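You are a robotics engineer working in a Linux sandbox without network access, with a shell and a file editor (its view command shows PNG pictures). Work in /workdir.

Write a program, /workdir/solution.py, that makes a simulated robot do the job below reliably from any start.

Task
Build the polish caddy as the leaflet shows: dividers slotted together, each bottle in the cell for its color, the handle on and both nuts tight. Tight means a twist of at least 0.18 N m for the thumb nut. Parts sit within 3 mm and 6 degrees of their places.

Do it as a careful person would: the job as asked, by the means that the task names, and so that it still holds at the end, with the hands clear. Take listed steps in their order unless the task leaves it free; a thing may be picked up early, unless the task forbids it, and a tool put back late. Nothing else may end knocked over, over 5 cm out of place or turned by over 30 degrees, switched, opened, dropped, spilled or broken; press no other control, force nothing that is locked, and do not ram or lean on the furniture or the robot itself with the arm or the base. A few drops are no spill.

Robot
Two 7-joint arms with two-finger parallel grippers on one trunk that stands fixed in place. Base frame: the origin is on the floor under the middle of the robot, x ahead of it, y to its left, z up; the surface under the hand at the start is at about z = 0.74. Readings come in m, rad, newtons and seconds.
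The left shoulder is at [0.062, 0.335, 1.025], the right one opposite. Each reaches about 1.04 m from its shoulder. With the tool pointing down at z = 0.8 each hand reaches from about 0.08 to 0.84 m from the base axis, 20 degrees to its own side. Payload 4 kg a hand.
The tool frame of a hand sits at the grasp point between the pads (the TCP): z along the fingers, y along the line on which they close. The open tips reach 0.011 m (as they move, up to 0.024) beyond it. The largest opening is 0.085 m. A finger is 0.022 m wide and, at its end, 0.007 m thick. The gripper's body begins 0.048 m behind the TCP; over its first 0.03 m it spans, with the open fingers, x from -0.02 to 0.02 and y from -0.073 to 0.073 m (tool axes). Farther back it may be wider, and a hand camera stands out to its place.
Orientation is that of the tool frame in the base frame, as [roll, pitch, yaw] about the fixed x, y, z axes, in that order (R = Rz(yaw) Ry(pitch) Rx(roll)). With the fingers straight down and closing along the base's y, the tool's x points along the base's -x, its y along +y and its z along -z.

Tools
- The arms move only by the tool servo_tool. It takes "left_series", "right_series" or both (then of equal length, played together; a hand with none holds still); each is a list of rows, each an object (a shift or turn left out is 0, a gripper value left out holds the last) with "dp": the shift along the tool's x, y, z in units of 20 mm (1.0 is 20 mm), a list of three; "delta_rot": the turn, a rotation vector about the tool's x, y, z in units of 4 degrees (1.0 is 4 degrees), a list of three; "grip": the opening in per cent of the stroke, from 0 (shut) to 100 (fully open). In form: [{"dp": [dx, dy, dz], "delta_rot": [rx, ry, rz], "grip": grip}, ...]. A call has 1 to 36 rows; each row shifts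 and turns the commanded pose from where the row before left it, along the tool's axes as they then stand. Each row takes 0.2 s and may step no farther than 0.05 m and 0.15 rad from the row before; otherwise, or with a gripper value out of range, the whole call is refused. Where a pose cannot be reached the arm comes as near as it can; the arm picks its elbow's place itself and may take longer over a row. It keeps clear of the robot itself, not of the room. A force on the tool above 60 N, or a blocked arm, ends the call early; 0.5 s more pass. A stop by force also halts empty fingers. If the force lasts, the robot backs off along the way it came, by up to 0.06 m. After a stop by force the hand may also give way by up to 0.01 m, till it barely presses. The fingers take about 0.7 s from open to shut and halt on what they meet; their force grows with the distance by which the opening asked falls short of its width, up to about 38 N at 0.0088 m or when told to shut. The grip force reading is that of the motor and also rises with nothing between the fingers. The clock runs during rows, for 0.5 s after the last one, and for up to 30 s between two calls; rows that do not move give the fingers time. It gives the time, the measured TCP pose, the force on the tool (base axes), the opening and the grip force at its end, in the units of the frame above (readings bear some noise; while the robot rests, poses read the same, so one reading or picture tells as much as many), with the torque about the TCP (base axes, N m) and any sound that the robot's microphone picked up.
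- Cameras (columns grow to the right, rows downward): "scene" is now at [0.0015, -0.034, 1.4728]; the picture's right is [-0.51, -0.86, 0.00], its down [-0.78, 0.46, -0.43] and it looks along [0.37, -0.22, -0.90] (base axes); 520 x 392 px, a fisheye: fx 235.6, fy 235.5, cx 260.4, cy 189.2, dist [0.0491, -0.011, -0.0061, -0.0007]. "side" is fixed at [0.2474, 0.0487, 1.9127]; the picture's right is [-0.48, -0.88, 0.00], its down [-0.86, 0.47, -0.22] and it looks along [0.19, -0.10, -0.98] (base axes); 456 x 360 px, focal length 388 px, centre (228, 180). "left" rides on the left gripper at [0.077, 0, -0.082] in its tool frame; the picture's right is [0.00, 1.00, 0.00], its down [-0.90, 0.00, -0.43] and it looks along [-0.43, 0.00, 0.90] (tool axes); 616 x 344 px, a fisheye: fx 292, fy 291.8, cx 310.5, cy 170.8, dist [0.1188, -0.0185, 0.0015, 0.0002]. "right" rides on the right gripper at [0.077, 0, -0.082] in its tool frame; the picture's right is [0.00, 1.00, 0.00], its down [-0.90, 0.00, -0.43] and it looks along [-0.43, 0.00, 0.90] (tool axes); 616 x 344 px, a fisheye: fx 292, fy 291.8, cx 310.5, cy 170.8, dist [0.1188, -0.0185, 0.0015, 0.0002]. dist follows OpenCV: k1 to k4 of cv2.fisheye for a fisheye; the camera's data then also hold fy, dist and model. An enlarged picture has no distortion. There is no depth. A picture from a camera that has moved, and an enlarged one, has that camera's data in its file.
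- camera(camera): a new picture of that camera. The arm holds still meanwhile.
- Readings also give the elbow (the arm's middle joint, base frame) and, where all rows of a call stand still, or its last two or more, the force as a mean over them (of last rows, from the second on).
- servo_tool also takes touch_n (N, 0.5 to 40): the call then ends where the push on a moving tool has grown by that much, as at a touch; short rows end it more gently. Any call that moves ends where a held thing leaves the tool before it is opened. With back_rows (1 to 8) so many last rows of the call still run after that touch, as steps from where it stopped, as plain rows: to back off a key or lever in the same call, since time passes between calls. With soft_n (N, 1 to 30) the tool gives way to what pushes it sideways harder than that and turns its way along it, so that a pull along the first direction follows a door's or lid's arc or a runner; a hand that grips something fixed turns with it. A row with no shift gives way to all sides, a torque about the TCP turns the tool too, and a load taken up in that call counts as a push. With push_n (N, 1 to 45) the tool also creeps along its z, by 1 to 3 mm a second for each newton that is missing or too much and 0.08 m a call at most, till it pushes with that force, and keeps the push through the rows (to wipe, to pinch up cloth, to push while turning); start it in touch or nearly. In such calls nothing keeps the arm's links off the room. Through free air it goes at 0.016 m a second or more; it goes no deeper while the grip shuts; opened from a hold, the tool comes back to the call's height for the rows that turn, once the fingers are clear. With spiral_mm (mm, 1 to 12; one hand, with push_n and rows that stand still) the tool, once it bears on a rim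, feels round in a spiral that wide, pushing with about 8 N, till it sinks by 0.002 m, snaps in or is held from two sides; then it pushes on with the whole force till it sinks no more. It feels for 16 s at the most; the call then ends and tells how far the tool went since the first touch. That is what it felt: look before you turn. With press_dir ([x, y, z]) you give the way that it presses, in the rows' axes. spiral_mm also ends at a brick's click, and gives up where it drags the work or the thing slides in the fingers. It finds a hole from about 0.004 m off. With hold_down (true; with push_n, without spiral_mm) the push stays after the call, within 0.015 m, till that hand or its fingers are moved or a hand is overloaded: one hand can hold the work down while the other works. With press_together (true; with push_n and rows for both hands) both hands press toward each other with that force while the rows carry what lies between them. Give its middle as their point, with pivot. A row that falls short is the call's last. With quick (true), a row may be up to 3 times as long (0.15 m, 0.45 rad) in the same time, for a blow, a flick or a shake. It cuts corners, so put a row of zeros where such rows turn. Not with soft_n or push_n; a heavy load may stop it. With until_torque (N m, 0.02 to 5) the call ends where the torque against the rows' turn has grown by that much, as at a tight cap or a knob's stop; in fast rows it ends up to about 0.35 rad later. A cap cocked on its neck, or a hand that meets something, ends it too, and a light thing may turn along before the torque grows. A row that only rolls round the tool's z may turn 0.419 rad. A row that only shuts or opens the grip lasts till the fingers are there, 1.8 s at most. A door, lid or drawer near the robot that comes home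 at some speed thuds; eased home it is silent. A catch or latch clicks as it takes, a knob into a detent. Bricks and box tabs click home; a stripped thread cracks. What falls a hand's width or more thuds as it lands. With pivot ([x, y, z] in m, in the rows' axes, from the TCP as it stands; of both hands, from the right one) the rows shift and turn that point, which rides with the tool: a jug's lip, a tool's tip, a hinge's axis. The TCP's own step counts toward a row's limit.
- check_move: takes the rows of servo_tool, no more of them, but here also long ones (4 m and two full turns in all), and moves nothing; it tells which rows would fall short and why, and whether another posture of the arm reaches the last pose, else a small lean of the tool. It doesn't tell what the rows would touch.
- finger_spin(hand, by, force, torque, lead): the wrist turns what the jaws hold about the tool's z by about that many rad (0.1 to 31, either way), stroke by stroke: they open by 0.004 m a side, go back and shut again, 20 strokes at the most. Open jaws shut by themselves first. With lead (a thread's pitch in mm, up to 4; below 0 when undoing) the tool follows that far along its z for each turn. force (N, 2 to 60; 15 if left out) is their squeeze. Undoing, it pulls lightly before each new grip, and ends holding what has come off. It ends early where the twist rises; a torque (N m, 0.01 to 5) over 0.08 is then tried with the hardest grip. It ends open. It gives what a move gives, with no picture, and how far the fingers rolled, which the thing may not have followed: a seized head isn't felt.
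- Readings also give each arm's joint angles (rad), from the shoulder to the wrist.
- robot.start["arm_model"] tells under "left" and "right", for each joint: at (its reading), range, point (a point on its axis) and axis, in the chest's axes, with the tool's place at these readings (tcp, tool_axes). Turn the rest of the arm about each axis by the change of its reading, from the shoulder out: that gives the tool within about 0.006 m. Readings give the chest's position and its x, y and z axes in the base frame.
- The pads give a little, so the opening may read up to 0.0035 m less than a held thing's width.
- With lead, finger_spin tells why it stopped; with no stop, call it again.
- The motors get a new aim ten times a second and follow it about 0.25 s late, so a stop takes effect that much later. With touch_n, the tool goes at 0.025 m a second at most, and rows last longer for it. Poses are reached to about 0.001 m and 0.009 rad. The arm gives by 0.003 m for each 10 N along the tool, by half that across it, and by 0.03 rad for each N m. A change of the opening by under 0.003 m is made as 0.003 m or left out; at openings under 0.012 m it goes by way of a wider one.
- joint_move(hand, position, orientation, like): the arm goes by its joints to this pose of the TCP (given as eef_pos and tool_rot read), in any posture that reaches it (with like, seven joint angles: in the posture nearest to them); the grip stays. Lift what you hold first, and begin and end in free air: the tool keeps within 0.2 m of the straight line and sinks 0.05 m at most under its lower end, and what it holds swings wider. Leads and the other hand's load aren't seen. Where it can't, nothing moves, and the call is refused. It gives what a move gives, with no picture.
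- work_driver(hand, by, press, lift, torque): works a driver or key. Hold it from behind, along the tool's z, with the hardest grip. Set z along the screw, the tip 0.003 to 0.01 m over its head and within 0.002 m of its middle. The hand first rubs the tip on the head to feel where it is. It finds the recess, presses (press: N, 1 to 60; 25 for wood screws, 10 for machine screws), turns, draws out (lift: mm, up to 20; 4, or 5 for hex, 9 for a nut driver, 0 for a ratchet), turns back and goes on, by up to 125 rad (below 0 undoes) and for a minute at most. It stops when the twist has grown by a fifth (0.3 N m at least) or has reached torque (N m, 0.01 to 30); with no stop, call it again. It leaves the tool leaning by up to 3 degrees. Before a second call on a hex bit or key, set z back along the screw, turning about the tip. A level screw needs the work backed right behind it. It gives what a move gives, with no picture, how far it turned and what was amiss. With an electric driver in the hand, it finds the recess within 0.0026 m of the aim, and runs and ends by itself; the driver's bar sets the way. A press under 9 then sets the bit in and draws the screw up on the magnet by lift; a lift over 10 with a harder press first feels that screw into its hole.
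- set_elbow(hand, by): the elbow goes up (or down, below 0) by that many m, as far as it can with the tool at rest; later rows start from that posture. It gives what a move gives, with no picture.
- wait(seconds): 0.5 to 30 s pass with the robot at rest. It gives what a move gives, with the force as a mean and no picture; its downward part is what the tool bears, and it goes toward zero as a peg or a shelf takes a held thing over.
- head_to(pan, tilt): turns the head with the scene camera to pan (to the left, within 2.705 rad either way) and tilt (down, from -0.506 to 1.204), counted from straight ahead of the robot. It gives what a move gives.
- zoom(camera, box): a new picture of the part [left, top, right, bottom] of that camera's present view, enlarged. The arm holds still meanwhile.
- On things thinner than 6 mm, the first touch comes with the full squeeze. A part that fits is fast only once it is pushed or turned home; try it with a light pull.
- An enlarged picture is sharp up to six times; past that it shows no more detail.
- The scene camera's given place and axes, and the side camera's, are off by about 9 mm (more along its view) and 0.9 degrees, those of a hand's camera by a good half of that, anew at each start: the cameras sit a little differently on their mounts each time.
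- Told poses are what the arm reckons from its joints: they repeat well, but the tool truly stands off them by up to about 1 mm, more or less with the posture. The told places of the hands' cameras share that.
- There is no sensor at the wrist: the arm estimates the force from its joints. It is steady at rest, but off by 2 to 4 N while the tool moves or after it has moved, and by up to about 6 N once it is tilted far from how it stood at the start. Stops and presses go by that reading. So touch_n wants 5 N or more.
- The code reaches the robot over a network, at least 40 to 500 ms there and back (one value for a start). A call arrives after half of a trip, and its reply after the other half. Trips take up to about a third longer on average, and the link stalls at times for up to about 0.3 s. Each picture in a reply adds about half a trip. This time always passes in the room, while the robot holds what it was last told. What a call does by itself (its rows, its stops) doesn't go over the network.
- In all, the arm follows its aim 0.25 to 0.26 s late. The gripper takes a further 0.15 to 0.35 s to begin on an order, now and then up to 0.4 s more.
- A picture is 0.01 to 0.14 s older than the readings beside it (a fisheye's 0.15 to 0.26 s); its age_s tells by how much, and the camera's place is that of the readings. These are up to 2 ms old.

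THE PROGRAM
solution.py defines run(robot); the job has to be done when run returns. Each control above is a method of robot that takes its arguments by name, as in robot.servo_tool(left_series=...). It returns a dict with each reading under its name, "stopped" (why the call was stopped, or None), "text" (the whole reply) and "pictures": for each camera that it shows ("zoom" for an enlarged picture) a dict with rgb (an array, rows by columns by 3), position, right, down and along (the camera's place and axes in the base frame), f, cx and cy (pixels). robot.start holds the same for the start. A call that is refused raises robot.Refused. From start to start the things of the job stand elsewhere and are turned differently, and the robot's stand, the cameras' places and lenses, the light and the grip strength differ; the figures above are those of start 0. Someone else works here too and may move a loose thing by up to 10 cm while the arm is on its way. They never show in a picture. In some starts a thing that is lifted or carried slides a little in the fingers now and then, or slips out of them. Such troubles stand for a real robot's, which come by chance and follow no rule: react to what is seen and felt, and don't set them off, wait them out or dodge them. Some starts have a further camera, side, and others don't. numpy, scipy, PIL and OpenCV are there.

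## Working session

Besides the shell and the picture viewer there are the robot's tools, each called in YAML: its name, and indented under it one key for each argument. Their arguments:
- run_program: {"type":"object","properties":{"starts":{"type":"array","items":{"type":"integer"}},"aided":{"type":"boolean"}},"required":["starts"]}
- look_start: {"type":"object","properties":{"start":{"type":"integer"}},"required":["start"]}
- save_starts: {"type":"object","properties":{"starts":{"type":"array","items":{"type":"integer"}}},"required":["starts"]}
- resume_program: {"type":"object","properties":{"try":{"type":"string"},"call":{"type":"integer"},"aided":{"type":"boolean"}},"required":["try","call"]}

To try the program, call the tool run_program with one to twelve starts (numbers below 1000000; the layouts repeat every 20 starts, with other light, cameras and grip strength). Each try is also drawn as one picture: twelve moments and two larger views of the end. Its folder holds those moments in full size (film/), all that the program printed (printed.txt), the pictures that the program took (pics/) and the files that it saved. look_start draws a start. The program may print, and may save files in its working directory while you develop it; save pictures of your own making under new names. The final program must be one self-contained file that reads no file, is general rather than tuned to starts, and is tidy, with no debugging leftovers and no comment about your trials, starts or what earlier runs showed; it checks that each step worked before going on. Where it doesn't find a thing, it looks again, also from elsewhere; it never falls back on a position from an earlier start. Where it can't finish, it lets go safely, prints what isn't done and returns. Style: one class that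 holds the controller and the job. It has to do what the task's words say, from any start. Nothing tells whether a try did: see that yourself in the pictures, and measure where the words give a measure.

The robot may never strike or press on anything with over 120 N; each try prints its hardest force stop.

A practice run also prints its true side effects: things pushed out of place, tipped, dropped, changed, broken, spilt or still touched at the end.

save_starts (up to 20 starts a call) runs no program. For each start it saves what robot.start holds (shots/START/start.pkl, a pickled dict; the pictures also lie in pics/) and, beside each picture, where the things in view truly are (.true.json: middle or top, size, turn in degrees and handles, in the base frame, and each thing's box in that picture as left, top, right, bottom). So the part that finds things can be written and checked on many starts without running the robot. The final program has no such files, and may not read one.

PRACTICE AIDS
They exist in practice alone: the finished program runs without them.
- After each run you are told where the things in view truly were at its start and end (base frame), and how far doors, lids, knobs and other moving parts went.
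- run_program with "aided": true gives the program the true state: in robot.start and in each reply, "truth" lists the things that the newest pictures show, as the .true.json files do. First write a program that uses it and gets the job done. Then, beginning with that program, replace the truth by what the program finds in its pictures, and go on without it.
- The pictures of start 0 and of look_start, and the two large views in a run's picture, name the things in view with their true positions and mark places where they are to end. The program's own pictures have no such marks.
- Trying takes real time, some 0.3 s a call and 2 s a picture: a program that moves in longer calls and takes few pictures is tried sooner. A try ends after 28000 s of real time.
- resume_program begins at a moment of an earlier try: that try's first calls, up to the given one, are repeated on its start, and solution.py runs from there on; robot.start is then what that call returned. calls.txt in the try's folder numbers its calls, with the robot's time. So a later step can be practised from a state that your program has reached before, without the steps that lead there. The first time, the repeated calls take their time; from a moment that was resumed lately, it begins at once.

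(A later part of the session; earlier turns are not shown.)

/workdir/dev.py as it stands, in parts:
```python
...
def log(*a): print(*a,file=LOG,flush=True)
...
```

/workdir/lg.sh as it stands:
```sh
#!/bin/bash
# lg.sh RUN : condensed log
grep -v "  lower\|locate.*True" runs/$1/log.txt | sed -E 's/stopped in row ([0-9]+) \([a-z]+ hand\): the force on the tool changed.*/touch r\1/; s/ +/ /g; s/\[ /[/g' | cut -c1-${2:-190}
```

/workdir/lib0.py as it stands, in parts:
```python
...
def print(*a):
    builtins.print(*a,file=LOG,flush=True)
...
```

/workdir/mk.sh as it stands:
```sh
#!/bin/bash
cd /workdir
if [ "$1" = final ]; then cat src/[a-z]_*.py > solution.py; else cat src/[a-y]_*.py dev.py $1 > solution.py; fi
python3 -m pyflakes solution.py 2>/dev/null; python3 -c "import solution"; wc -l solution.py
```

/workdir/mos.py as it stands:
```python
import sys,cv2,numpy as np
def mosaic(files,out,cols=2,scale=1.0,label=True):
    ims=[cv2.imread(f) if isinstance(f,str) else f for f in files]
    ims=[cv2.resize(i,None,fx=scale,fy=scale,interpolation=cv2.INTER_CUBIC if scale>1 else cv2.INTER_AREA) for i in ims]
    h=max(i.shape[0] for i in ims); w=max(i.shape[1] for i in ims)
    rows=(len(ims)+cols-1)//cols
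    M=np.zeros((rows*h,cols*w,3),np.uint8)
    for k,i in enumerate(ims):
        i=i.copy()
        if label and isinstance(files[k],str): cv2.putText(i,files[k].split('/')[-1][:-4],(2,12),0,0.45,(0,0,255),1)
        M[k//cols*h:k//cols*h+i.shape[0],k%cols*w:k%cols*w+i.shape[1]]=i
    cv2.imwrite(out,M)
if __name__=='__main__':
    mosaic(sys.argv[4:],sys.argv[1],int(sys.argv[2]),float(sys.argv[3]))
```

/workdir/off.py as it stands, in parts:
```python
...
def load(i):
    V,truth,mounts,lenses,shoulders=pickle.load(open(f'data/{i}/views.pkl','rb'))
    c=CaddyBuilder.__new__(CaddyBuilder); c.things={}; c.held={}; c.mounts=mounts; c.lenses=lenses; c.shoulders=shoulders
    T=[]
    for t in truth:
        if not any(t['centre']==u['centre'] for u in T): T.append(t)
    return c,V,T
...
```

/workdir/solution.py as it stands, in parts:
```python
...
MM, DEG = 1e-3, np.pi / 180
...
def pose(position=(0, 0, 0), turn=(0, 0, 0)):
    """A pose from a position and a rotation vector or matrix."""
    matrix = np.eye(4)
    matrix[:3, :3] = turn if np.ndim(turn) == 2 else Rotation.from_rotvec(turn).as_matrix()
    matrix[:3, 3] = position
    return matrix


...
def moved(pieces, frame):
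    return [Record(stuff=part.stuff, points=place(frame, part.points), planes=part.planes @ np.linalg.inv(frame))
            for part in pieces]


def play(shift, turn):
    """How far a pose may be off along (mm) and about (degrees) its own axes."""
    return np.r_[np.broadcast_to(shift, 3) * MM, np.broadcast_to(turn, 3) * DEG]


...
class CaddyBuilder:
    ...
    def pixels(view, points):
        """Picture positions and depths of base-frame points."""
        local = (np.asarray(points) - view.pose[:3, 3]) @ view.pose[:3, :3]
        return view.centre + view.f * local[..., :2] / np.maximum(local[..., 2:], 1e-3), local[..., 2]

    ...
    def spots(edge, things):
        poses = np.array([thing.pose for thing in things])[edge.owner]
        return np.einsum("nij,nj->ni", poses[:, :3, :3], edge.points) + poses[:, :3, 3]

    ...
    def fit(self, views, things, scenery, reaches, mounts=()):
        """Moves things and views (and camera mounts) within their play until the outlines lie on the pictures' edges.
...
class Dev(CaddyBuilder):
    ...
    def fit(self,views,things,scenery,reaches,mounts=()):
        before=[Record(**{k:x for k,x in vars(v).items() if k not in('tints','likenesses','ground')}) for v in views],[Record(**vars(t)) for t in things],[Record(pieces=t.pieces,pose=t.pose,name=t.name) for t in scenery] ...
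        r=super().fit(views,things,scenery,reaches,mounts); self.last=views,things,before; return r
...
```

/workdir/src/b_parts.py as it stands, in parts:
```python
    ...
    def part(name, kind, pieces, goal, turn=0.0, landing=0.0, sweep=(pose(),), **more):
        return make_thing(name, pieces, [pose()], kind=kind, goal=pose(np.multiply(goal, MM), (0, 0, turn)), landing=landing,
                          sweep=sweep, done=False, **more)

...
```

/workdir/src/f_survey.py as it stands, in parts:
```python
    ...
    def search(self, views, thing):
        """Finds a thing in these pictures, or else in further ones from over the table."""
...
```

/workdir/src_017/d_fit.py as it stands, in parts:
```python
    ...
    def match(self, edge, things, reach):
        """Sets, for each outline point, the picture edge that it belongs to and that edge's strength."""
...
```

resume_program:
  try: "019_start1"
  call: 390
  aided: true

```text
start 1: the program ran to its end; ended at 991 s after 211 calls; force stops 0; side effects: none; picture: runs/023_start1/film.png
truly, at the start (base frame, m): caddy base middle [0.522, -0.004, 0.759], turned -87.0 degrees; long divider middle [0.568, 0.318, 0.767], turned -89.0 degrees; short divider middle [0.517, 0.376, 0.767], turned -89.0 degrees; short divider middle [0.519, 0.26, 0.767], turned -89.0 degrees; short divider middle [0.467, 0.375, 0.767], turned -89.0 degrees; short divider middle [0.469, 0.259, 0.767], turned -89.0 degrees; gel polish bottle middle [0.405, -0.244, 0.778], turned 73.0 degrees; gel polish bottle middle [0.367, -0.05, 0.778], turned -153.0 degrees; gel polish bottle middle [0.424, -0.177, 0.778], turned 131.0 degrees; gel polish bottle middle [0.695, -0.414, 0.778], turned 21.0 degrees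; gel polish bottle middle [0.692, -0.143, 0.778], turned 77.0 degrees; gel polish bottle middle [0.55, -0.241, 0.778], turned -26.0 degrees; gel polish bottle middle [0.587, -0.391, 0.778], turned -70.0 degrees; gel polish bottle middle [0.627, -0.29, 0.778], turned 26.0 degrees; gel polish bottle middle [0.452, -0.346, 0.778], turned 67.0 degrees; gel polish bottle middle [0.368, 0.011, 0.778], turned -23.0 degrees
truly, at the end (base frame, m): caddy base middle [0.518, -0.036, 0.759], turned -87.0 degrees; long divider middle [0.568, 0.318, 0.767], turned -89.0 degrees; short divider middle [0.517, 0.376, 0.767], turned -89.0 degrees; short divider middle [0.519, 0.26, 0.767], turned -89.0 degrees; short divider middle [0.467, 0.375, 0.767], turned -89.0 degrees; short divider middle [0.469, 0.259, 0.767], turned -89.0 degrees; gel polish bottle middle [0.405, -0.244, 0.778], turned 73.0 degrees; gel polish bottle middle [0.367, -0.05, 0.778], turned -153.0 degrees; gel polish bottle middle [0.424, -0.177, 0.778], turned 131.0 degrees; gel polish bottle middle [0.695, -0.414, 0.778], turned 21.0 degrees; gel polish bottle middle [0.692, -0.143, 0.778], turned 77.0 degrees; gel polish bottle middle [0.55, -0.241, 0.778], turned -26.0 degrees; gel polish bottle middle [0.587, -0.391, 0.778], turned -70.0 degrees; gel polish bottle middle [0.627, -0.29, 0.778], turned 26.0 degrees; gel polish bottle middle [0.452, -0.346, 0.778], turned 67.0 degrees; gel polish bottle middle [0.368, 0.011, 0.778], turned -23.0 degrees
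```

```bash
cd /workdir && cat runs/023_start1/log.txt | tr -d '\n' | sed 's/\([0-9]\) grip/\n\1 grip/g; s/    loaded/\n    loaded/g' | sed 's/  */ /g' | cut -c1-330
```

```text
0 grip 36.8 W [26.7 26.7 26.7 26.7 26.7 26.7 26.7 26.7 26.7 26.7 26.7 26.7 26.7 26.7 26.4 26.4 26.4 26.4 26.1] T [-0.16 -0.15 -0.02 0. -0.1 -0.1 0.07 0.01 -0.02 0. -0.08 -0.1 -0.01 -0.06 -0.14 -0.03 0.05 -0.11]
 loaded [-0.24, -0.16, -0.43, -0.1] [-0.38, -0.24] [-2.0, 0.1, -1.7] open -0.05 [-0.05, -0.04, -0.05, -0.04] [-0.04, -0.05] [-1.1, -0.1, -0.4]
1 grip 36.9 W [26.1 26.1 26.1 26.4 26.7] T [0.04 0.1 0.23 0.21]
 loaded [0.2, 0.13, -0.12, -0.09] [-0.09, 0.01] [-3.1, -4.9, 0.2] open -0.19 [-0.19, -0.18, -0.19, -0.18] [-0.19, -0.19] [0.0, 0.1, 0.0]
2 grip 21.6 W [26.7 26.7 26.4 26.1 26.4 26.7] T [ 0.04 -0.02 0.01 0.08 0.01]
 loaded [-0.01, -0.05, -0.04, -0.03] [-0.04, -0.1] [-0.8, 3.6, -6.0] open -0.24 [-0.24, -0.24, -0.25, -0.25] [-0.24, -0.25] [0.1, 0.4, -1.3]
3 grip 37.1 W [26.7 26.7 26.4 26.1 26.4 26.7] T [ 0.08 -0.13 0.25 0.24 0.08]
 loaded [-0.02, -0.08, -0.07, -0.1] [-0.09, -0.11] [0.5, -4.5, 12.0] open -0.2 [-0.19, -0.2, -0.2, -0.18] [-0.2, -0.19] [0.5, -0.1, 0.0]
4 grip 36.7 W [26.7 26.7 26.7 26.4 26.1 26.1 26.1 26.4 26.7] T [ 0.22 0.06 -0.01 0.24 0.33 0.17 0.42 0.27]
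 loaded [-0.01, -0.01, -0.09, 0.07] [-0.01, -0.04] [-0.3, -1.8, -8.0] open -0.12 [-0.11, -0.11, -0.11, -0.11] [-0.12, -0.1] [0.8, 0.5, 0.7]
5 grip 19.0 W [26.1 26.4 26.7] T [0.08 0.07]
 loaded [0.07, 0.03, 0.03, 0.02] [0.02, 0.01] [-5.5, -4.9, 6.3] open 0.02 [0.02, 0.01, 0.03, 0.02] [0.02, 0.02] [-1.6, 0.7, -0.5]
6 grip 37.1 W [26.4 26.1 26.4 26.7] T [0.03 0.28 0.31]
 loaded [0.29, 0.21, 0.06, 0.19] [0.09, 0.18] [1.0, 2.6, -7.9] open 0.07 [0.06, 0.07, 0.08, 0.08] [0.08, 0.08] [-0.5, 0.5, -0.4]
7 grip 36.7 W [26.4 26.1 26.4 26.7] T [0.15 0.32 0.02]
 loaded [-0.04, -0.08, -0.05, -0.07] [-0.15, -0.02] [-4.2, -4.3, 14.0] open -0.17 [-0.17, -0.19, -0.18, -0.18] [-0.16, -0.18] [0.9, -0.3, -0.3] #180 t955 left z43.8 hd129 w20.9 F[-1.1, -0.8, 0.0] T[0.02, -0.16, -0.18] stopped in row 1 (left hand): the held thing left the tool; the commanded pose is now the measured one 
8 grip 0.0 W [25.5 20.9 20. 20.3 20.3 20.3 20. 20. 20. 20.3 20. 19.7 19.7 19.7 19.7 19.7 20. 19.7 19.7] T [-0.18 -0.01 0.13 -0.08 0.22 -0.03 0.05 -0.08 -0.07 -0.05 0.01 -0.19 0.03 -0.16 -0.05 -0.11 0. 0.1 ]
 loaded [0.11, 0.12, 0.11, 0.12] [0.11, 0.12] [1.2, 3.5, 0.3] open -0.02 [-0.01, -0.02, -0.02, -0.01] [-0.01, 0.0] [-1.5, 3.2, -1.0]
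```

```bash
cd /workdir && cat > u15.py <<'EOF'
import sys,re,glob,numpy as np
# in-hand shifts at gauges while holding
for f in sorted(glob.glob(f'runs/{sys.argv[1]}_start*/log.txt'),key=lambda f:int(re.search(r'start(\d+)',f)[1])):
    out=[];held=False;k=0
    for l in open(f):
        if m:=re.match(r'PLAN #(\d+) t\d+ (.*) at ',l): part=m[2].replace(' bottle','').replace('short divider ','s').replace(' divider','').replace(' ','')
        if 'pick True' in l: held=True;k=0
        if 'insert' in l: held=False
        if held and (m:=re.search(r'\[(\d+)\].*gauge ok.*body [\d.]+/\d+ \[(.*?)\]',l)):
            v=np.array(m[2].split(),float); k+=1
            if k<3 and (np.abs(v[:3]).max()>2.5 or np.abs(v[3:]).max()>3.5): out.append(f'{part}[{m[1]}]k{k} {v[[0,2,3,4]].round(1).tolist()}')
    print(re.search(r'start(\d+)',f)[1],'; '.join(out))
EOF
python3 u15.py 022
```

```text
1 
2 
3 
4 red[79]k1 [0.5, 2.6, -0.4, 0.5]
5 
6 
7 
8 blue[62]k1 [1.0, -3.0, -0.1, 1.1]
9 
10 
11 s2[18]k1 [-0.5, 3.0, 0.4, 0.6]; s2[19]k2 [0.1, -3.6, 0.3, -1.0]
12 long[4]k1 [-1.0, -3.0, -0.7, 0.1]; handle[130]k1 [0.9, 5.2, 0.1, 0.0]
```

```bash
cd /workdir && for s in 7 11; do echo == $s; ./lg.sh 022_start$s 150 | sed -n '/PLAN.*nut 1/,/PLAN.*nut 2/p' | grep -v TRUTH | awk '/twist/{printf "%s/%s ", $2,$4; next} {print}' | cut -c1-420 | head -40; done
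```

```text
== 7
PLAN #808 t1276 nut 1 at (308.5,412.8,-0.0,-3.0) left lean 15 effort 5.7 
 [109] #813 confirm nut 1 True 0.55/147 moved [-0.05 -2.22 0.75]
 [110] #816 confirm nut 1 True 0.55/143 moved [0.05 -0.41 0.46]
 #819 pick True 0.0264
 [111] #826 gauge ok base 0.68/452 [-2.4 0.29 0.46 -0.04] body 0.73/52 [-0.08 0.15 0.13 -0.02 -0.02 0. ] rel [2.95 0.68 52.68 -0.01 -0.18 0.21]
 [112] #833 gauge ok base 0.65/523 [-1.1 -0.05 0.64 -0. ] body 0.74/55 [-0.6 -0.07 0.69 0.01 -0.03 -0. ] rel [0.36 -0.07 22.33 -0.05 -0.18 0.23]
 #837 t1323 left z55.3 hd63 w26.1 F[-2.1, -0.6, 3.2] T[0.48, 0.0, 0.17] touch r3
 #838 t1324 left z55.3 hd63 w26.1 F[-2.7, 0.3, 2.8] T[0.41, -0.05, 0.13] touch r2
 #838 insert True height 7.8
 [113] #846 gauge ok base 0.62/575 [0.26 1.6 0.5 0.1 ] body 0.78/79 [-0.3 2.29 -0.16 -0.18 -0.23 0.06] rel [0.07 0.44 5.77 -0.14 -0.29 -0.04]
 [114] #874 gauge ok base 0.62/514 [0.1 -0.03 0.34 0.07] body 0.79/76 [0.04 0.84 -0.29 -0.32 -0.17 0.02] rel [-0.04 0.65 4.27 -0.27 -0.25 -0.05]
 [115] #902 gauge ok base 0.61/556 [-0.17 0.48 0.49 0.05] body 0.77/72 [-0.37 1.22 -0.06 -0.14 -0.24 0.02] rel [-0.02 0.68 2.7 -0.1 -0.31 -0.03]
 [116] #930 gauge ok base 0.63/535 [-0.39 0.08 0.46 0.11] body 0.76/70 [-0.52 0.98 -0.13 -0.11 -0.23 0. ] rel [-0.05 0.74 1.15 -0.05 -0.31 -0.11]
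0.13/0.96 0.02/0.69 0.05/0.43 0.11/0.17  [117] #1010 gauge ok base 0.71/515 [0.13 -0.43 0.32 -0.4 ] body 0.77/68 [0.57 -0.39 0.12 -0.11 -0.05 -0.03] rel [-0.08 0.96 -0.09 -0.1 -0.09 0.38]
0.18/-0.10 0.29/-0.36 0.16/-0.63 0.24/-0.89 0.16/-1.15 0.16/-1.42  [118] #1098 gauge ok base 0.63/529 [-1.17 0.19 0.42 -0.24] body 0.77/63 [-0.92 -0.11 0.13 0.07 -0.16 -0.02] rel [-0. 0.68 -0.06 0.12 -0.23 0.22]
0.15/-1.68 0.18/-1.94 0.12/-2.21 0.13/-2.47 0.18/-2.74 0.20/-3.00  [119] #1186 gauge FAIL base 0.38/553 [-1.1 0.23 0.32 0.39] body 0.47/63 [-0.76 0.44 -1.09 -0.09 -0.12 0. ] rel [1.46 -0.82 -0.3 -0.01 -0.01 -0.39]
0.24/-3.26 0.17/-3.53 0.17/-3.79 0.17/-4.06  screw False
 [120] #1248 gauge ok base 0.70/581 [-1.16 1.97 0.29 -0.48] body 0.80/74 [-0.91 0.68 0.41 0.06 -0.19 -0.02] rel [0.39 0.41 0.33 0.11 -0.26 0.46]
 sits True
PLAN #1257 t2026 nut 2 at (320.0,275.7,-0.0,24.2) left lean 15 effort 5.6 
== 11
PLAN #789 t1235 nut 1 at (439.1,238.7,-0.0,9.7) left lean 15 effort 5.3 
 [106] #794 confirm nut 1 True 0.47/148 moved [0.02 -0.23 0.04]
 [107] #797 confirm nut 1 True 0.62/144 moved [0.65 0.06 0.17]
 #800 pick True 0.0268
 [108] #807 gauge ok base 0.79/629 [-0.08 -1.69 0.21 -0.07] body 0.50/57 [-0.22 -0.05 0.95 0.01 -0. -0. ] rel [-1.14 2.03 52.24 0.27 0.24 -0. ]
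 [109] #814 gauge ok base 0.79/451 [-0.05 -0.07 0.11 0.13] body 0.49/51 [-0.82 0.02 -0.44 0. 0.01 -0. ] rel [-1.05 -0.29 22.74 -0.07 -0.35 -0.21]
 #818 t1285 left z52.6 hd-116 w26.8 F[-0.5, 0.5, 1.7] T[-0.21, -0.27, -0.05] touch r3
 #819 insert True height 5.5
 [110] #827 gauge ok base 0.79/372 [0.23 0.33 -0.01 -0.11] body 0.65/58 [0.37 0.17 0.17 -0.07 -0.01 0.03] rel [0.19 0.05 6.44 -0.08 0.01 0.14]
 [111] #855 gauge ok base 0.77/380 [-0.21 0.11 -0.02 0.03] body 0.73/57 [0.23 0.05 0.37 0.1 0.03 -0.03] rel [0.5 -0.05 5.65 0.08 0.05 -0.06]
 [112] #883 gauge ok base 0.76/373 [0.05 -0.12 -0.05 0.04] body 0.71/56 [0.04 0.07 0.11 0.03 -0.13 0.06] rel [0.01 0.07 4.43 0.02 -0.11 0.02]
 [113] #911 gauge ok base 0.77/357 [0.16 0.22 -0.15 0.02] body 0.68/54 [0.19 0.22 0.1 -0.09 -0.07 0.04] rel [0.14 -0.09 3.55 -0.1 -0.06 0.02]
 [114] #939 gauge ok base 0.78/388 [-0.23 -0.06 0.1 0.05] body 0.71/54 [0. -0.22 0.51 -0.09 -0.02 0.05] rel [0.24 -0.2 2.68 -0.11 -0. 0. ]
 [115] #967 gauge ok base 0.77/369 [0.04 0.2 -0.04 -0.06] body 0.70/52 [-0.01 -0.03 0.17 -0.05 -0.1 0.06] rel [-0.02 -0.08 1.51 -0.07 -0.09 0.12]
0.02/1.17 -0.02/1.00 -0.06/0.83 0.08/0.67  #1044 t1667 left z60.2 hd-107 w0.0 F[-1.6, -0.2, 2.7] T[-0.02, -0.26, -0.14] stopped in row 1 (left hand): the force on the tool passed its limit at 
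 #1047 t1671 left z60.0 hd-123 w0.0 F[-1.2, 1.1, 3.5] T[-0.05, -0.15, -0.05] stopped in row 1 (left hand): the arm was blocked (hand on something outs
 #1050 t1674 left z60.0 hd-140 w0.0 F[0.1, 1.3, 3.7] T[-0.03, 0.03, -0.09] stopped in row 1 (left hand): the arm was blocked (hand on something outsid
0.01/0.50  [116] #1057 gauge FAIL base 0.36/584 [1.78 -4.19 0.69 1.84] body 0.00/47 [0. 0. 0. 0. 0. -0.] rel [-1.4 -1.12 -0.55 -0.02 0.07 -1.84]
-0.03/0.33 0.02/0.17 -0.09/0.00 -0.07/-0.17 -0.02/-0.33 -0.01/-0.50  [117] #1145 gauge FAIL base 0.09/347 [0.1 0.77 0.01 -0.02] body 0.00/48 [0. 0. 0. 0. 0. -0.] rel [0.15 -0.72 -0.01 0. -0. 0.02]
0.03/-0.67 0.00/-0.83 -0.03/-1.00 0.08/-1.17 -0.02/-1.33 0.02/-1.50  [118] #1233 gauge FAIL base 0.12/346 [0.26 0.71 -0.12 0.22] body 0.00/47 [0. 0. 0. 0. 0. -0.] rel [0.19 -1.3 0.15 0.01 -0.01 -0.22]
0.03/-1.67 0.03/-1.83 -0.03/-2.00 0.02/-2.17 0.07/-2.33 0.03/-2.50  [119] #1321 gauge FAIL base 0.12/371 [-0.55 -0.71 0.09 0.82] body 0.00/47 [0. 0. 0. 0. 0. -0.] rel [1.01 -1.17 -0.11 -0.01 0.01 -0.82]
0.02/-2.67 0.03/-2.83 0.02/-3.00 -0.03/-3.17 0.05/-3.33 0.02/-3.50  [120] #1409 gauge FAIL base 0.12/383 [0.92 -0.65 0.05 0.54] body 0.00/48 [0. 0. 0. 0. 0. -0.] rel [-0.6 -1.02 -0.06 -0. 0. -0.54]
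-0.02/-3.67 0.00/-3.83 0.00/-4.00 -0.05/-4.17 -0.14/-4.33  screw False
 [121] #1485 gauge FAIL base 0.09/635 [0.44 0.4 -0. 0.12] body 0.00/87 [0. 0. 0. 0. 0. -0.] rel [-0.17 -0.81 0. -0.01 -0. -0.12]
 sits False
 [122] #1495 confirm base False 0.09/1863 moved [0. 0. 0.]
PLAN #1495 t2256 nut 2 at (704.4,329.5,-0.0,17.2) left lean 15 effort 6.3 
```

```bash
cd /workdir && grep -n "TRUTH\|#10[0-9][0-9] t" runs/022_start11/log.txt | tail -22 | cut -c1-330; sed -n 1020,1050p runs/022_start11/calls.txt | tr '\n' ';'; python3 mos.py v/m1.jpg 1 0.8 runs/022_start11/115_gauge_nut_1.jpg runs/022_start11/116_gauge_nut_1.jpg
```

```text
494:   TRUTH 1089 gel polish bottle [0.551, 0.106, 0.792] -64.0 0
496:   TRUTH 1099 caddy base [0.523, 0.07, 0.759] -99.0 0
497:   TRUTH 1099 long divider [0.522, 0.071, 0.773] 82.0 0
498:   TRUTH 1099 short divider [0.526, 0.09, 0.773] 171.0 0
499:   TRUTH 1099 short divider [0.532, 0.13, 0.773] -8.0 0
500:   TRUTH 1099 short divider [0.514, 0.011, 0.773] 172.0 0
501:   TRUTH 1099 short divider [0.52, 0.051, 0.773] -8.0 0
502:   TRUTH 1099 gel polish bottle [0.514, 0.153, 0.792] -131.0 0
503:   TRUTH 1099 gel polish bottle [0.508, 0.113, 0.792] 122.0 0
504:   TRUTH 1099 gel polish bottle [0.504, 0.073, 0.792] 1.0 0
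505:   TRUTH 1099 gel polish bottle [0.497, 0.034, 0.792] 165.0 0
506:   TRUTH 1099 gel polish bottle [0.491, -0.004, 0.792] 30.0 0
507:   TRUTH 1099 gel polish bottle [0.554, 0.146, 0.792] 104.0 0
508:   TRUTH 1099 gel polish bottle [0.547, 0.107, 0.792] -66.0 0
509:   TRUTH 1099 gel polish bottle [0.542, 0.067, 0.792] 155.0 0
510:   TRUTH 1099 gel polish bottle [0.536, 0.029, 0.792] -136.0 0
511:   TRUTH 1099 gel polish bottle [0.533, -0.011, 0.792] -80.0 0
567:   TRUTH 1640 gel polish bottle [0.529, -0.01, 0.792] -81.0 0
569:   TRUTH 1651 gel polish bottle [0.487, -0.002, 0.792] 30.0 0
572:   TRUTH 1675 caddy base [0.519, 0.072, 0.759] -99.0 0
573:   TRUTH 1675 short divider [0.516, 0.052, 0.773] -9.0 0
574:   TRUTH 1675 gel polish bottle [0.538, 0.068, 0.792] 154.0 0
1020 1635.2 s servo_tool;1021 1636.3 s servo_tool;1022 1637.3 s servo_tool;1023 1638.4 s servo_tool;1024 1639.5 s servo_tool;1025 1641.3 s servo_tool;1026 1643.8 s servo_tool;1027 1645.3 s servo_tool;1028 1646.4 s servo_tool;1029 1647.4 s servo_tool;1030 1648.5 s servo_tool;1031 1649.7 s servo_tool;1032 1650.8 s servo_tool;1033 1651.8 s servo_tool;1034 1652.9 s servo_tool;1035 1654.0 s servo_tool;1036 1655.0 s servo_tool;1037 1656.1 s servo_tool;1038 1657.2 s servo_tool;1039 1659.1 s servo_tool;1040 1661.6 s servo_tool;1041 1663.2 s servo_tool;1042 1664.3 s servo_tool;1043 1665.4 s servo_tool;1044 1667.0 s servo_tool;1045 1668.0 s servo_tool;1046 1669.1 s servo_tool;1047 1670.7 s servo_tool;1048 1671.8 s servo_tool;1049 1672.9 s servo_tool;1050 1674.4 s servo_tool;
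```

View /workdir/v/m1.jpg

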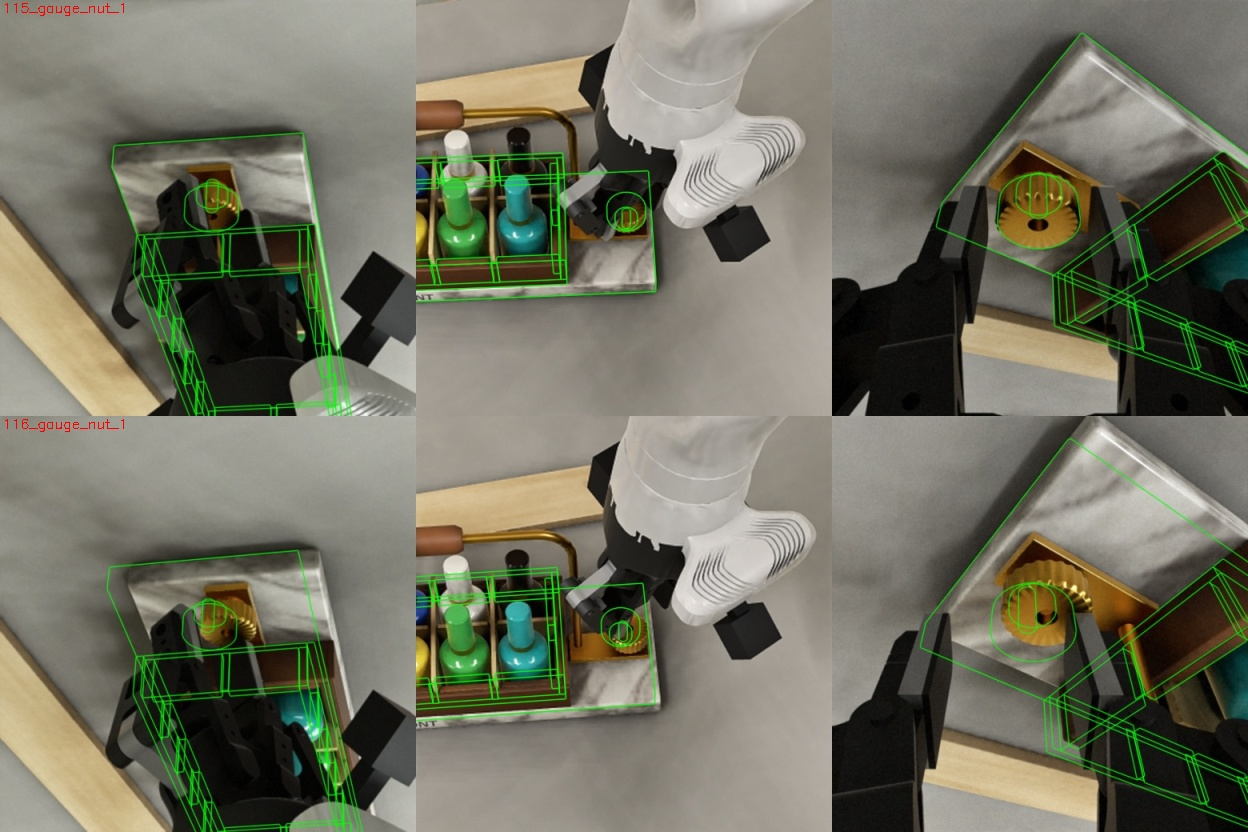

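```bash
cd /workdir && cat > u16.py <<'EOF'
import sys,re,glob,numpy as np
R=[]
for f in sorted(glob.glob(f'runs/{sys.argv[1]}_start*/log.txt')):
    first=False
    for l in open(f):
        if m:=re.match(r'PLAN #(\d+) t\d+ (.*) at .*lean (\d+)',l): part=m[2]; lean=int(m[3])
        if 'pick True' in l: first=True; S=np.zeros(6); k=0
        if first and (m:=re.search(r'gauge ok.*body [\d.]+/\d+ \[(.*?)\]',l)):
            k+=1
            if k<3: S+=np.array(m[1].split(),float)
        if first and (m:=re.search(r'insert (\w+) height (.*)',l)):
            first=False; R.append((part.split()[0] if 'bottle' not in part else 'bottle',lean,m[1]=='True',float(m[2]),*S))
for kind in('long','short','bottle','handle','nut'):
    for ok in(True,False):
        A=np.array([r[3:] for r in R if r[0]==kind and r[2]==ok])
        if len(A): print(kind,ok,len(A),'height/x/y/z/rx/ry mean',A.mean(0)[:6].round(2),'sd',A.std(0)[:6].round(2))
EOF
python3 u16.py 022
```

```text
long True 10 height/x/y/z/rx/ry mean [ 1.42 -0.37  0.29 -1.8  -0.03 -0.04] sd [0.61 0.5  0.23 0.76 0.3  0.23]
long False 2 height/x/y/z/rx/ry mean [24.3  -0.55  0.26 -1.26 -0.05  0.14] sd [2.9  0.41 0.34 0.21 0.3  0.22]
short True 33 height/x/y/z/rx/ry mean [ 0.8  -0.41  0.26 -1.1   0.12  0.09] sd [0.68 0.6  0.28 0.73 0.43 0.3 ]
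short False 14 height/x/y/z/rx/ry mean [ 2.313e+01 -1.030e+00  6.000e-02 -8.000e-01  2.000e-02 -1.200e-01] sd [1.76 0.76 0.3  0.76 0.39 0.59]
bottle True 110 height/x/y/z/rx/ry mean [ 0.52 -0.07 -0.05 -0.38  0.25  0.47] sd [0.57 0.67 0.24 0.89 0.58 0.74]
handle True 9 height/x/y/z/rx/ry mean [-0.32  0.05  0.19  0.63  0.42  0.07] sd [0.59 0.4  0.34 1.8  0.6  0.26]
handle False 2 height/x/y/z/rx/ry mean [13.5   0.14 -0.58  0.64 -0.06 -0.12] sd [2.2  0.49 0.1  0.34 0.38 0.26]
nut True 18 height/x/y/z/rx/ry mean [ 6.81 -0.45  0.06 -0.75 -0.   -0.03] sd [0.51 0.56 0.21 0.64 0.01 0.03]
nut False 3 height/x/y/z/rx/ry mean [ 1.483e+01  5.000e-02  1.000e-02 -2.300e+00  0.000e+00 -2.000e-02] sd [0.95 0.73 0.13 0.86 0.02 0.  ]
```

```bash
cd /workdir && cat > u17.py <<'EOF'
import sys,re,glob,pickle,numpy as np
from solution import *
c=CaddyBuilder.__new__(CaddyBuilder)
want=sys.argv[2]
for f in sorted(glob.glob(f'runs/{sys.argv[1]}_start*/log.txt')):
    d=f[:-8]; first=False
    for l in open(f):
        if m:=re.match(r'PLAN #(\d+) t\d+ (.*) at .*lean (\d+)',l): part=m[2]
        if 'pick True' in l: first=True; N=[]
        if first and (m:=re.search(r'\[(\d+)\].*gauge ok',l)): N.append(int(m[1]))
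        if first and (m:=re.search(r'insert (\w+) height (.*)',l)):
            first=False
            if not part.startswith(want): continue
            out=[]
            for zs in (5,0.5):
                carry=np.eye(4)
                P=[pickle.load(open(f'{d}/{n:03d}.pkl','rb')) for n in N[:2]]
                # body pieces of gauge 1 are the planned hold, relative to the pivot
                pieces=P[0][1][1].pieces
                for views,(base,body),scenery,reaches in P:
                    piv=body.pose.copy(); body.pieces=moved(pieces,carry); body.play=body.play.copy(); body.play[2]=zs*MM; b0=base.pose.copy()
                    c.fit(views,[base,body],scenery,reaches); carry=np.linalg.inv(piv)@body.pose@carry
                out.append((carry[:3,3]*1e3, (base.pose[:3,3]-b0[:3,3])@piv[:3,:3]*1e3))
            print(d[-7:],part,m[1],m[2],'loose',out[0][0],'tight',out[1][0],'base d',out[1][1]-out[0][1])
EOF
./mk.sh >/dev/null; python3 u17.py 022 nut
```

```text
_start1 nut 1 True 6.9 loose [-0.32 -0.09 -0.98] tight [-0.52 -0.31 -0.35] base d [-0.01  0.    0.04]
_start1 nut 2 True 7.2 loose [-0.6   0.23 -0.62] tight [-0.93  0.22 -0.14] base d [-0.01  0.    0.03]
start10 nut 1 True 6.9 loose [-0.6  -0.09 -0.94] tight [-0.77 -0.28 -0.19] base d [-0.01  0.01  0.01]
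start10 nut 2 True 7.3 loose [-0.74 -0.11 -0.93] tight [-0.42  0.08 -0.54] base d [-0.    0.05  0.02]
start11 nut 1 True 5.5 loose [-1.04 -0.03  0.51] tight [-0.7  -0.07  0.07] base d [ 0.    0.01 -0.  ]
start11 nut 2 True 7.2 loose [-0.7  -0.24 -1.6 ] tight [-0.39  0.2  -0.23] base d [-0.04 -0.02 -0.06]
start12 nut 1 True 7.3 loose [-0.47  0.04 -1.82] tight [-0.47 -0.23 -0.21] base d [ 0.08 -0.03  0.17]
start12 nut 2 True 6.6 loose [ 0.42  0.08 -0.85] tight [ 0.46  0.18 -0.09] base d [-0.01 -0.    0.02]
_start2 nut 1 True 7.1 loose [-1.51  0.29 -1.14] tight [-0.95  0.05 -0.21] base d [-0.01  0.02  0.06]
_start2 nut 2 True 6.5 loose [ 0.19  0.14 -0.18] tight [0.06 0.11 0.06] base d [-0.12 -0.    0.03]
_start4 nut 1 True 6.1 loose [-1.02  0.09 -0.16] tight [-1.    0.09 -0.18] base d [ 0.01  0.   -0.  ]
_start4 nut 2 True 7.0 loose [-0.32 -0.3  -1.06] tight [-0.59 -0.19 -0.48] base d [ 0.   -0.03  0.01]
_start5 nut 1 False 16.1 loose [ 0.98  0.16 -3.5 ] tight [-1.38 -0.25 -0.01] base d [0.   0.01 0.02]
_start6 nut 1 True 6.6 loose [-0.48  0.36 -1.11] tight [-1.09  0.14 -0.28] base d [-0.02  0.02  0.05]
_start6 nut 2 True 6.4 loose [-0.32 -0.1  -0.68] tight [-0.37 -0.39 -0.31] base d [-0.   -0.01  0.06]
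_start7 nut 1 True 7.8 loose [-0.68  0.09  0.81] tight [-0.2   0.15  0.18] base d [ 0.9  -0.35 -0.32]
_start7 nut 2 False 14.6 loose [-0.02  0.04 -1.83] tight [-1.67  0.18 -0.04] base d [-0.01 -0.    0.01]
_start8 nut 1 False 13.8 loose [-0.8  -0.16 -1.57] tight [-1.34 -0.16 -0.28] base d [-0.01  0.    0.03]
_start8 nut 2 True 6.8 loose [-0.77 -0.07 -1.21] tight [-1.23  0.13 -0.32] base d [-0.    0.    0.01]
_start9 nut 1 True 6.4 loose [ 1.01  0.17 -0.81] tight [ 0.79  0.03 -0.02] base d [-0.02 -0.    0.08]
_start9 nut 2 True 6.9 loose [-0.2   0.58 -0.78] tight [-0.96  0.2  -0.2 ] base d [-0.02  0.    0.03]
```

```bash
cd /workdir && python3 u17.py 022 short > /tmp/s.txt; python3 - <<'EOF'
import re,numpy as np
R=[]
for l in open('/tmp/s.txt'):
    v=[np.array(x.split(),float) for x in re.findall(r'\[(.*?)\]',l)]; ok='True' in l
    R.append([ok,*v[0],*v[1],*v[2]])
    if not ok: print(l.strip().replace('short divider ','s'))
R=np.array(R)
for ok in(1,0): A=R[R[:,0]==ok]; print(ok,A.mean(0).round(2),A.std(0).round(2), (A[:,4]-A[:,1]).mean().round(2),(A[:,4]-A[:,1]).std().round(2))
EOF
```

```text
start10 s2 False 24.8 loose [-1.51  0.36 -1.76] tight [-1.83  0.31 -0.52] base d [-0.02 -0.03  0.06]
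start10 s3 False 24.4 loose [-0.36 -0.28 -0.64] tight [-0.4  -0.24 -0.37] base d [-0.02  0.02  0.03]
start10 s4 False 23.8 loose [-1.21 -0.26 -0.45] tight [-1.2  -0.24 -0.43] base d [0. 0. 0.]
start11 s4 False 19.2 loose [-1.15  0.15 -0.16] tight [-1.17  0.15  0.02] base d [-0.    0.05  0.12]
start12 s3 False 22.3 loose [ 0.02 -0.23 -0.34] tight [ 0.01 -0.18 -0.09] base d [-0.    0.06  0.11]
start12 s4 False 21.5 loose [-2.88 -0.24  1.5 ] tight [-2.9  -0.26  0.38] base d [-0.   -0.13 -0.43]
_start3 s1 False 23.9 loose [-1.57  0.08 -1.4 ] tight [-1.59 -0.19 -0.77] base d [-0.04 -0.03  0.1 ]
_start3 s2 False 22.8 loose [ 0.26 -0.02 -1.07] tight [-0.08  0.1  -0.1 ] base d [-0.02 -0.02  0.04]
_start4 s3 False 24.8 loose [-1.15  0.12 -1.29] tight [-1.08 -0.14 -0.63] base d [-0.06 -0.09  0.14]
_start6 s3 False 23.8 loose [-1.1   0.41 -1.2 ] tight [-1.2   0.27 -0.53] base d [-0.05 -0.33  0.64]
_start7 s2 False 23.5 loose [-0.47  0.81 -1.13] tight [-0.96  0.94 -0.35] base d [-0.2   0.34  0.44]
_start7 s3 False 24.5 loose [-1.42 -0.2  -0.99] tight [-1.49 -0.38 -0.28] base d [-0.1  -0.13  0.27]
_start8 s2 False 19.8 loose [-1.43 -0.04 -1.27] tight [-1.69 -0.03 -0.42] base d [-0.02 -0.01  0.04]
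_start8 s4 False 24.7 loose [-0.46  0.16 -0.99] tight [-0.55  0.16 -0.11] base d [-0.02  0.03  0.04]
1 [ 1.   -0.41  0.26 -1.1  -0.53  0.23 -0.38 -0.05 -0.    0.16] [0.   0.6  0.29 0.72 0.58 0.26 0.23 0.08 0.13 0.23] -0.12 0.17
0 [ 0.   -1.03  0.06 -0.8  -1.15  0.02 -0.3  -0.04 -0.02  0.11] [0.   0.76 0.3  0.77 0.74 0.33 0.29 0.05 0.14 0.23] -0.12 0.16
```

```bash
cd /workdir && cat > u18.py <<'EOF'
import sys,pickle,numpy as np
from solution import *
c=CaddyBuilder.__new__(CaddyBuilder)
rows=[]
for f in sys.argv[1:]:
    views,things,scenery,reaches=pickle.load(open(f,'rb'))
    edges=c.fit(views,things,scenery,reaches); ims=[]
    for e in edges:
        v=e.view; m=e.owner==1
        if not m.any(): continue
        lo,hi=e.uv[m].min(0),e.uv[m].max(0); mid=(lo+hi)/2; s=max((hi-lo).max()*0.6,20); k=300/s
        M=np.array([[k,0,300-k*mid[0]],[0,k,300-k*mid[1]]]); im=cv2.warpAffine(v.rgb[:,:,::-1],M,(600,600),flags=cv2.INTER_CUBIC)
        uv=c.pixels(v,c.spots(e,things))[0]
        for p,t,st in zip(uv[m],e.target[m],e.strength[m]):
            a=M@np.r_[p,1]; b=M@np.r_[t,1]
            cv2.circle(im,tuple(np.int32(a.round())),1,(0,255,0),-1)
            if st>0.3: cv2.circle(im,tuple(np.int32(b.round())),1,(0,0,255),-1)
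        cv2.putText(im,f'{v.name} {v.f/c.pixels(v,things[1].pose[:3,3])[1]*1e-3*k:.1f}px/mm',(5,20),0,0.6,(0,0,255),2); ims.append(im)
    rows.append(np.hstack(ims+[np.zeros_like(im)]*(3-len(ims))))
cv2.imwrite('v/m1.jpg',np.vstack(rows))
EOF
./lg.sh 022_start10 170 | sed -n '/PLAN.*short divider 2/,/PLAN.*short divider 3/p' | grep -v "TRUTH\|touch"
```

```text
PLAN #147 t214 short divider 2 at (499.0,268.2,8.0,-66.7) left lean 0 effort 4.8 
 [16] #151 confirm rack True 0.88/309 moved [-0.01 -1.09 -0.43]
 [17] #154 confirm rack True 0.87/264 moved [1.24 -0.24 0. ]
 #157 pick True 0.0029
 [18] #164 gauge ok base 0.85/1209 [0.04 -1.38 0.37 0.04] body 0.88/165 [-1.34 0.37 -1.69 -0.03 -0.01 0.07] rel [0. 0.31 65.13 -0.06 0.36 0.23]
 [19] #171 gauge ok base 0.83/1125 [-0.28 -0.11 0.4 -0.09] body 0.82/149 [-0.17 -0.01 -0.06 -0.15 -0.16 0.11] rel [0.54 -0.49 33.16 -0.29 -0.06 0.21]
 [20] #179 gauge ok base 0.82/1172 [0.11 -0.2 0.48 -0.01] body 0.76/162 [-0.16 -0.07 1.05 -0.02 1.27 0.05] rel [1.44 -0.52 24.28 -0.13 -1.49 0.05]
 #179 insert False height 24.8
 [21] #184 gauge ok base 0.85/1210 [0.26 0.24 0.37 0.03] body 0.82/163 [0.22 0.07 -1.09 -0.02 -0.88 -0.02] rel [0.42 0.19 64.08 -0.06 -0.45 -0.07]
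 [22] #191 gauge ok base 0.82/1222 [-0.39 -0.23 0.51 -0.07] body 0.84/150 [0.02 -0.1 0.08 0. -0.22 0.09] rel [0.8 -0.88 33.54 -0.14 0.2 -0.04]
 [23] #199 gauge ok base 0.84/1104 [0.11 -0.17 0.44 0.05] body 0.70/155 [-0.06 -0.03 0.51 0.04 0.47 0.09] rel [-0.46 0.17 19.76 0.27 -0.33 -0.18]
 #201 insert True height 1.1
 [24] #207 gauge ok base 0.85/1313 [-0.05 0.1 0.1 0.04] body 0.57/161 [0.47 -0.25 1.26 -0.02 -0.26 -0.13] rel [0.39 -0.29 1.14 -0.05 -0.26 -0.18]
 sits True
PLAN #216 t292 short divider 3 at (498.6,141.8,8.0,-66.7) right lean 0 effort 4.8 
```

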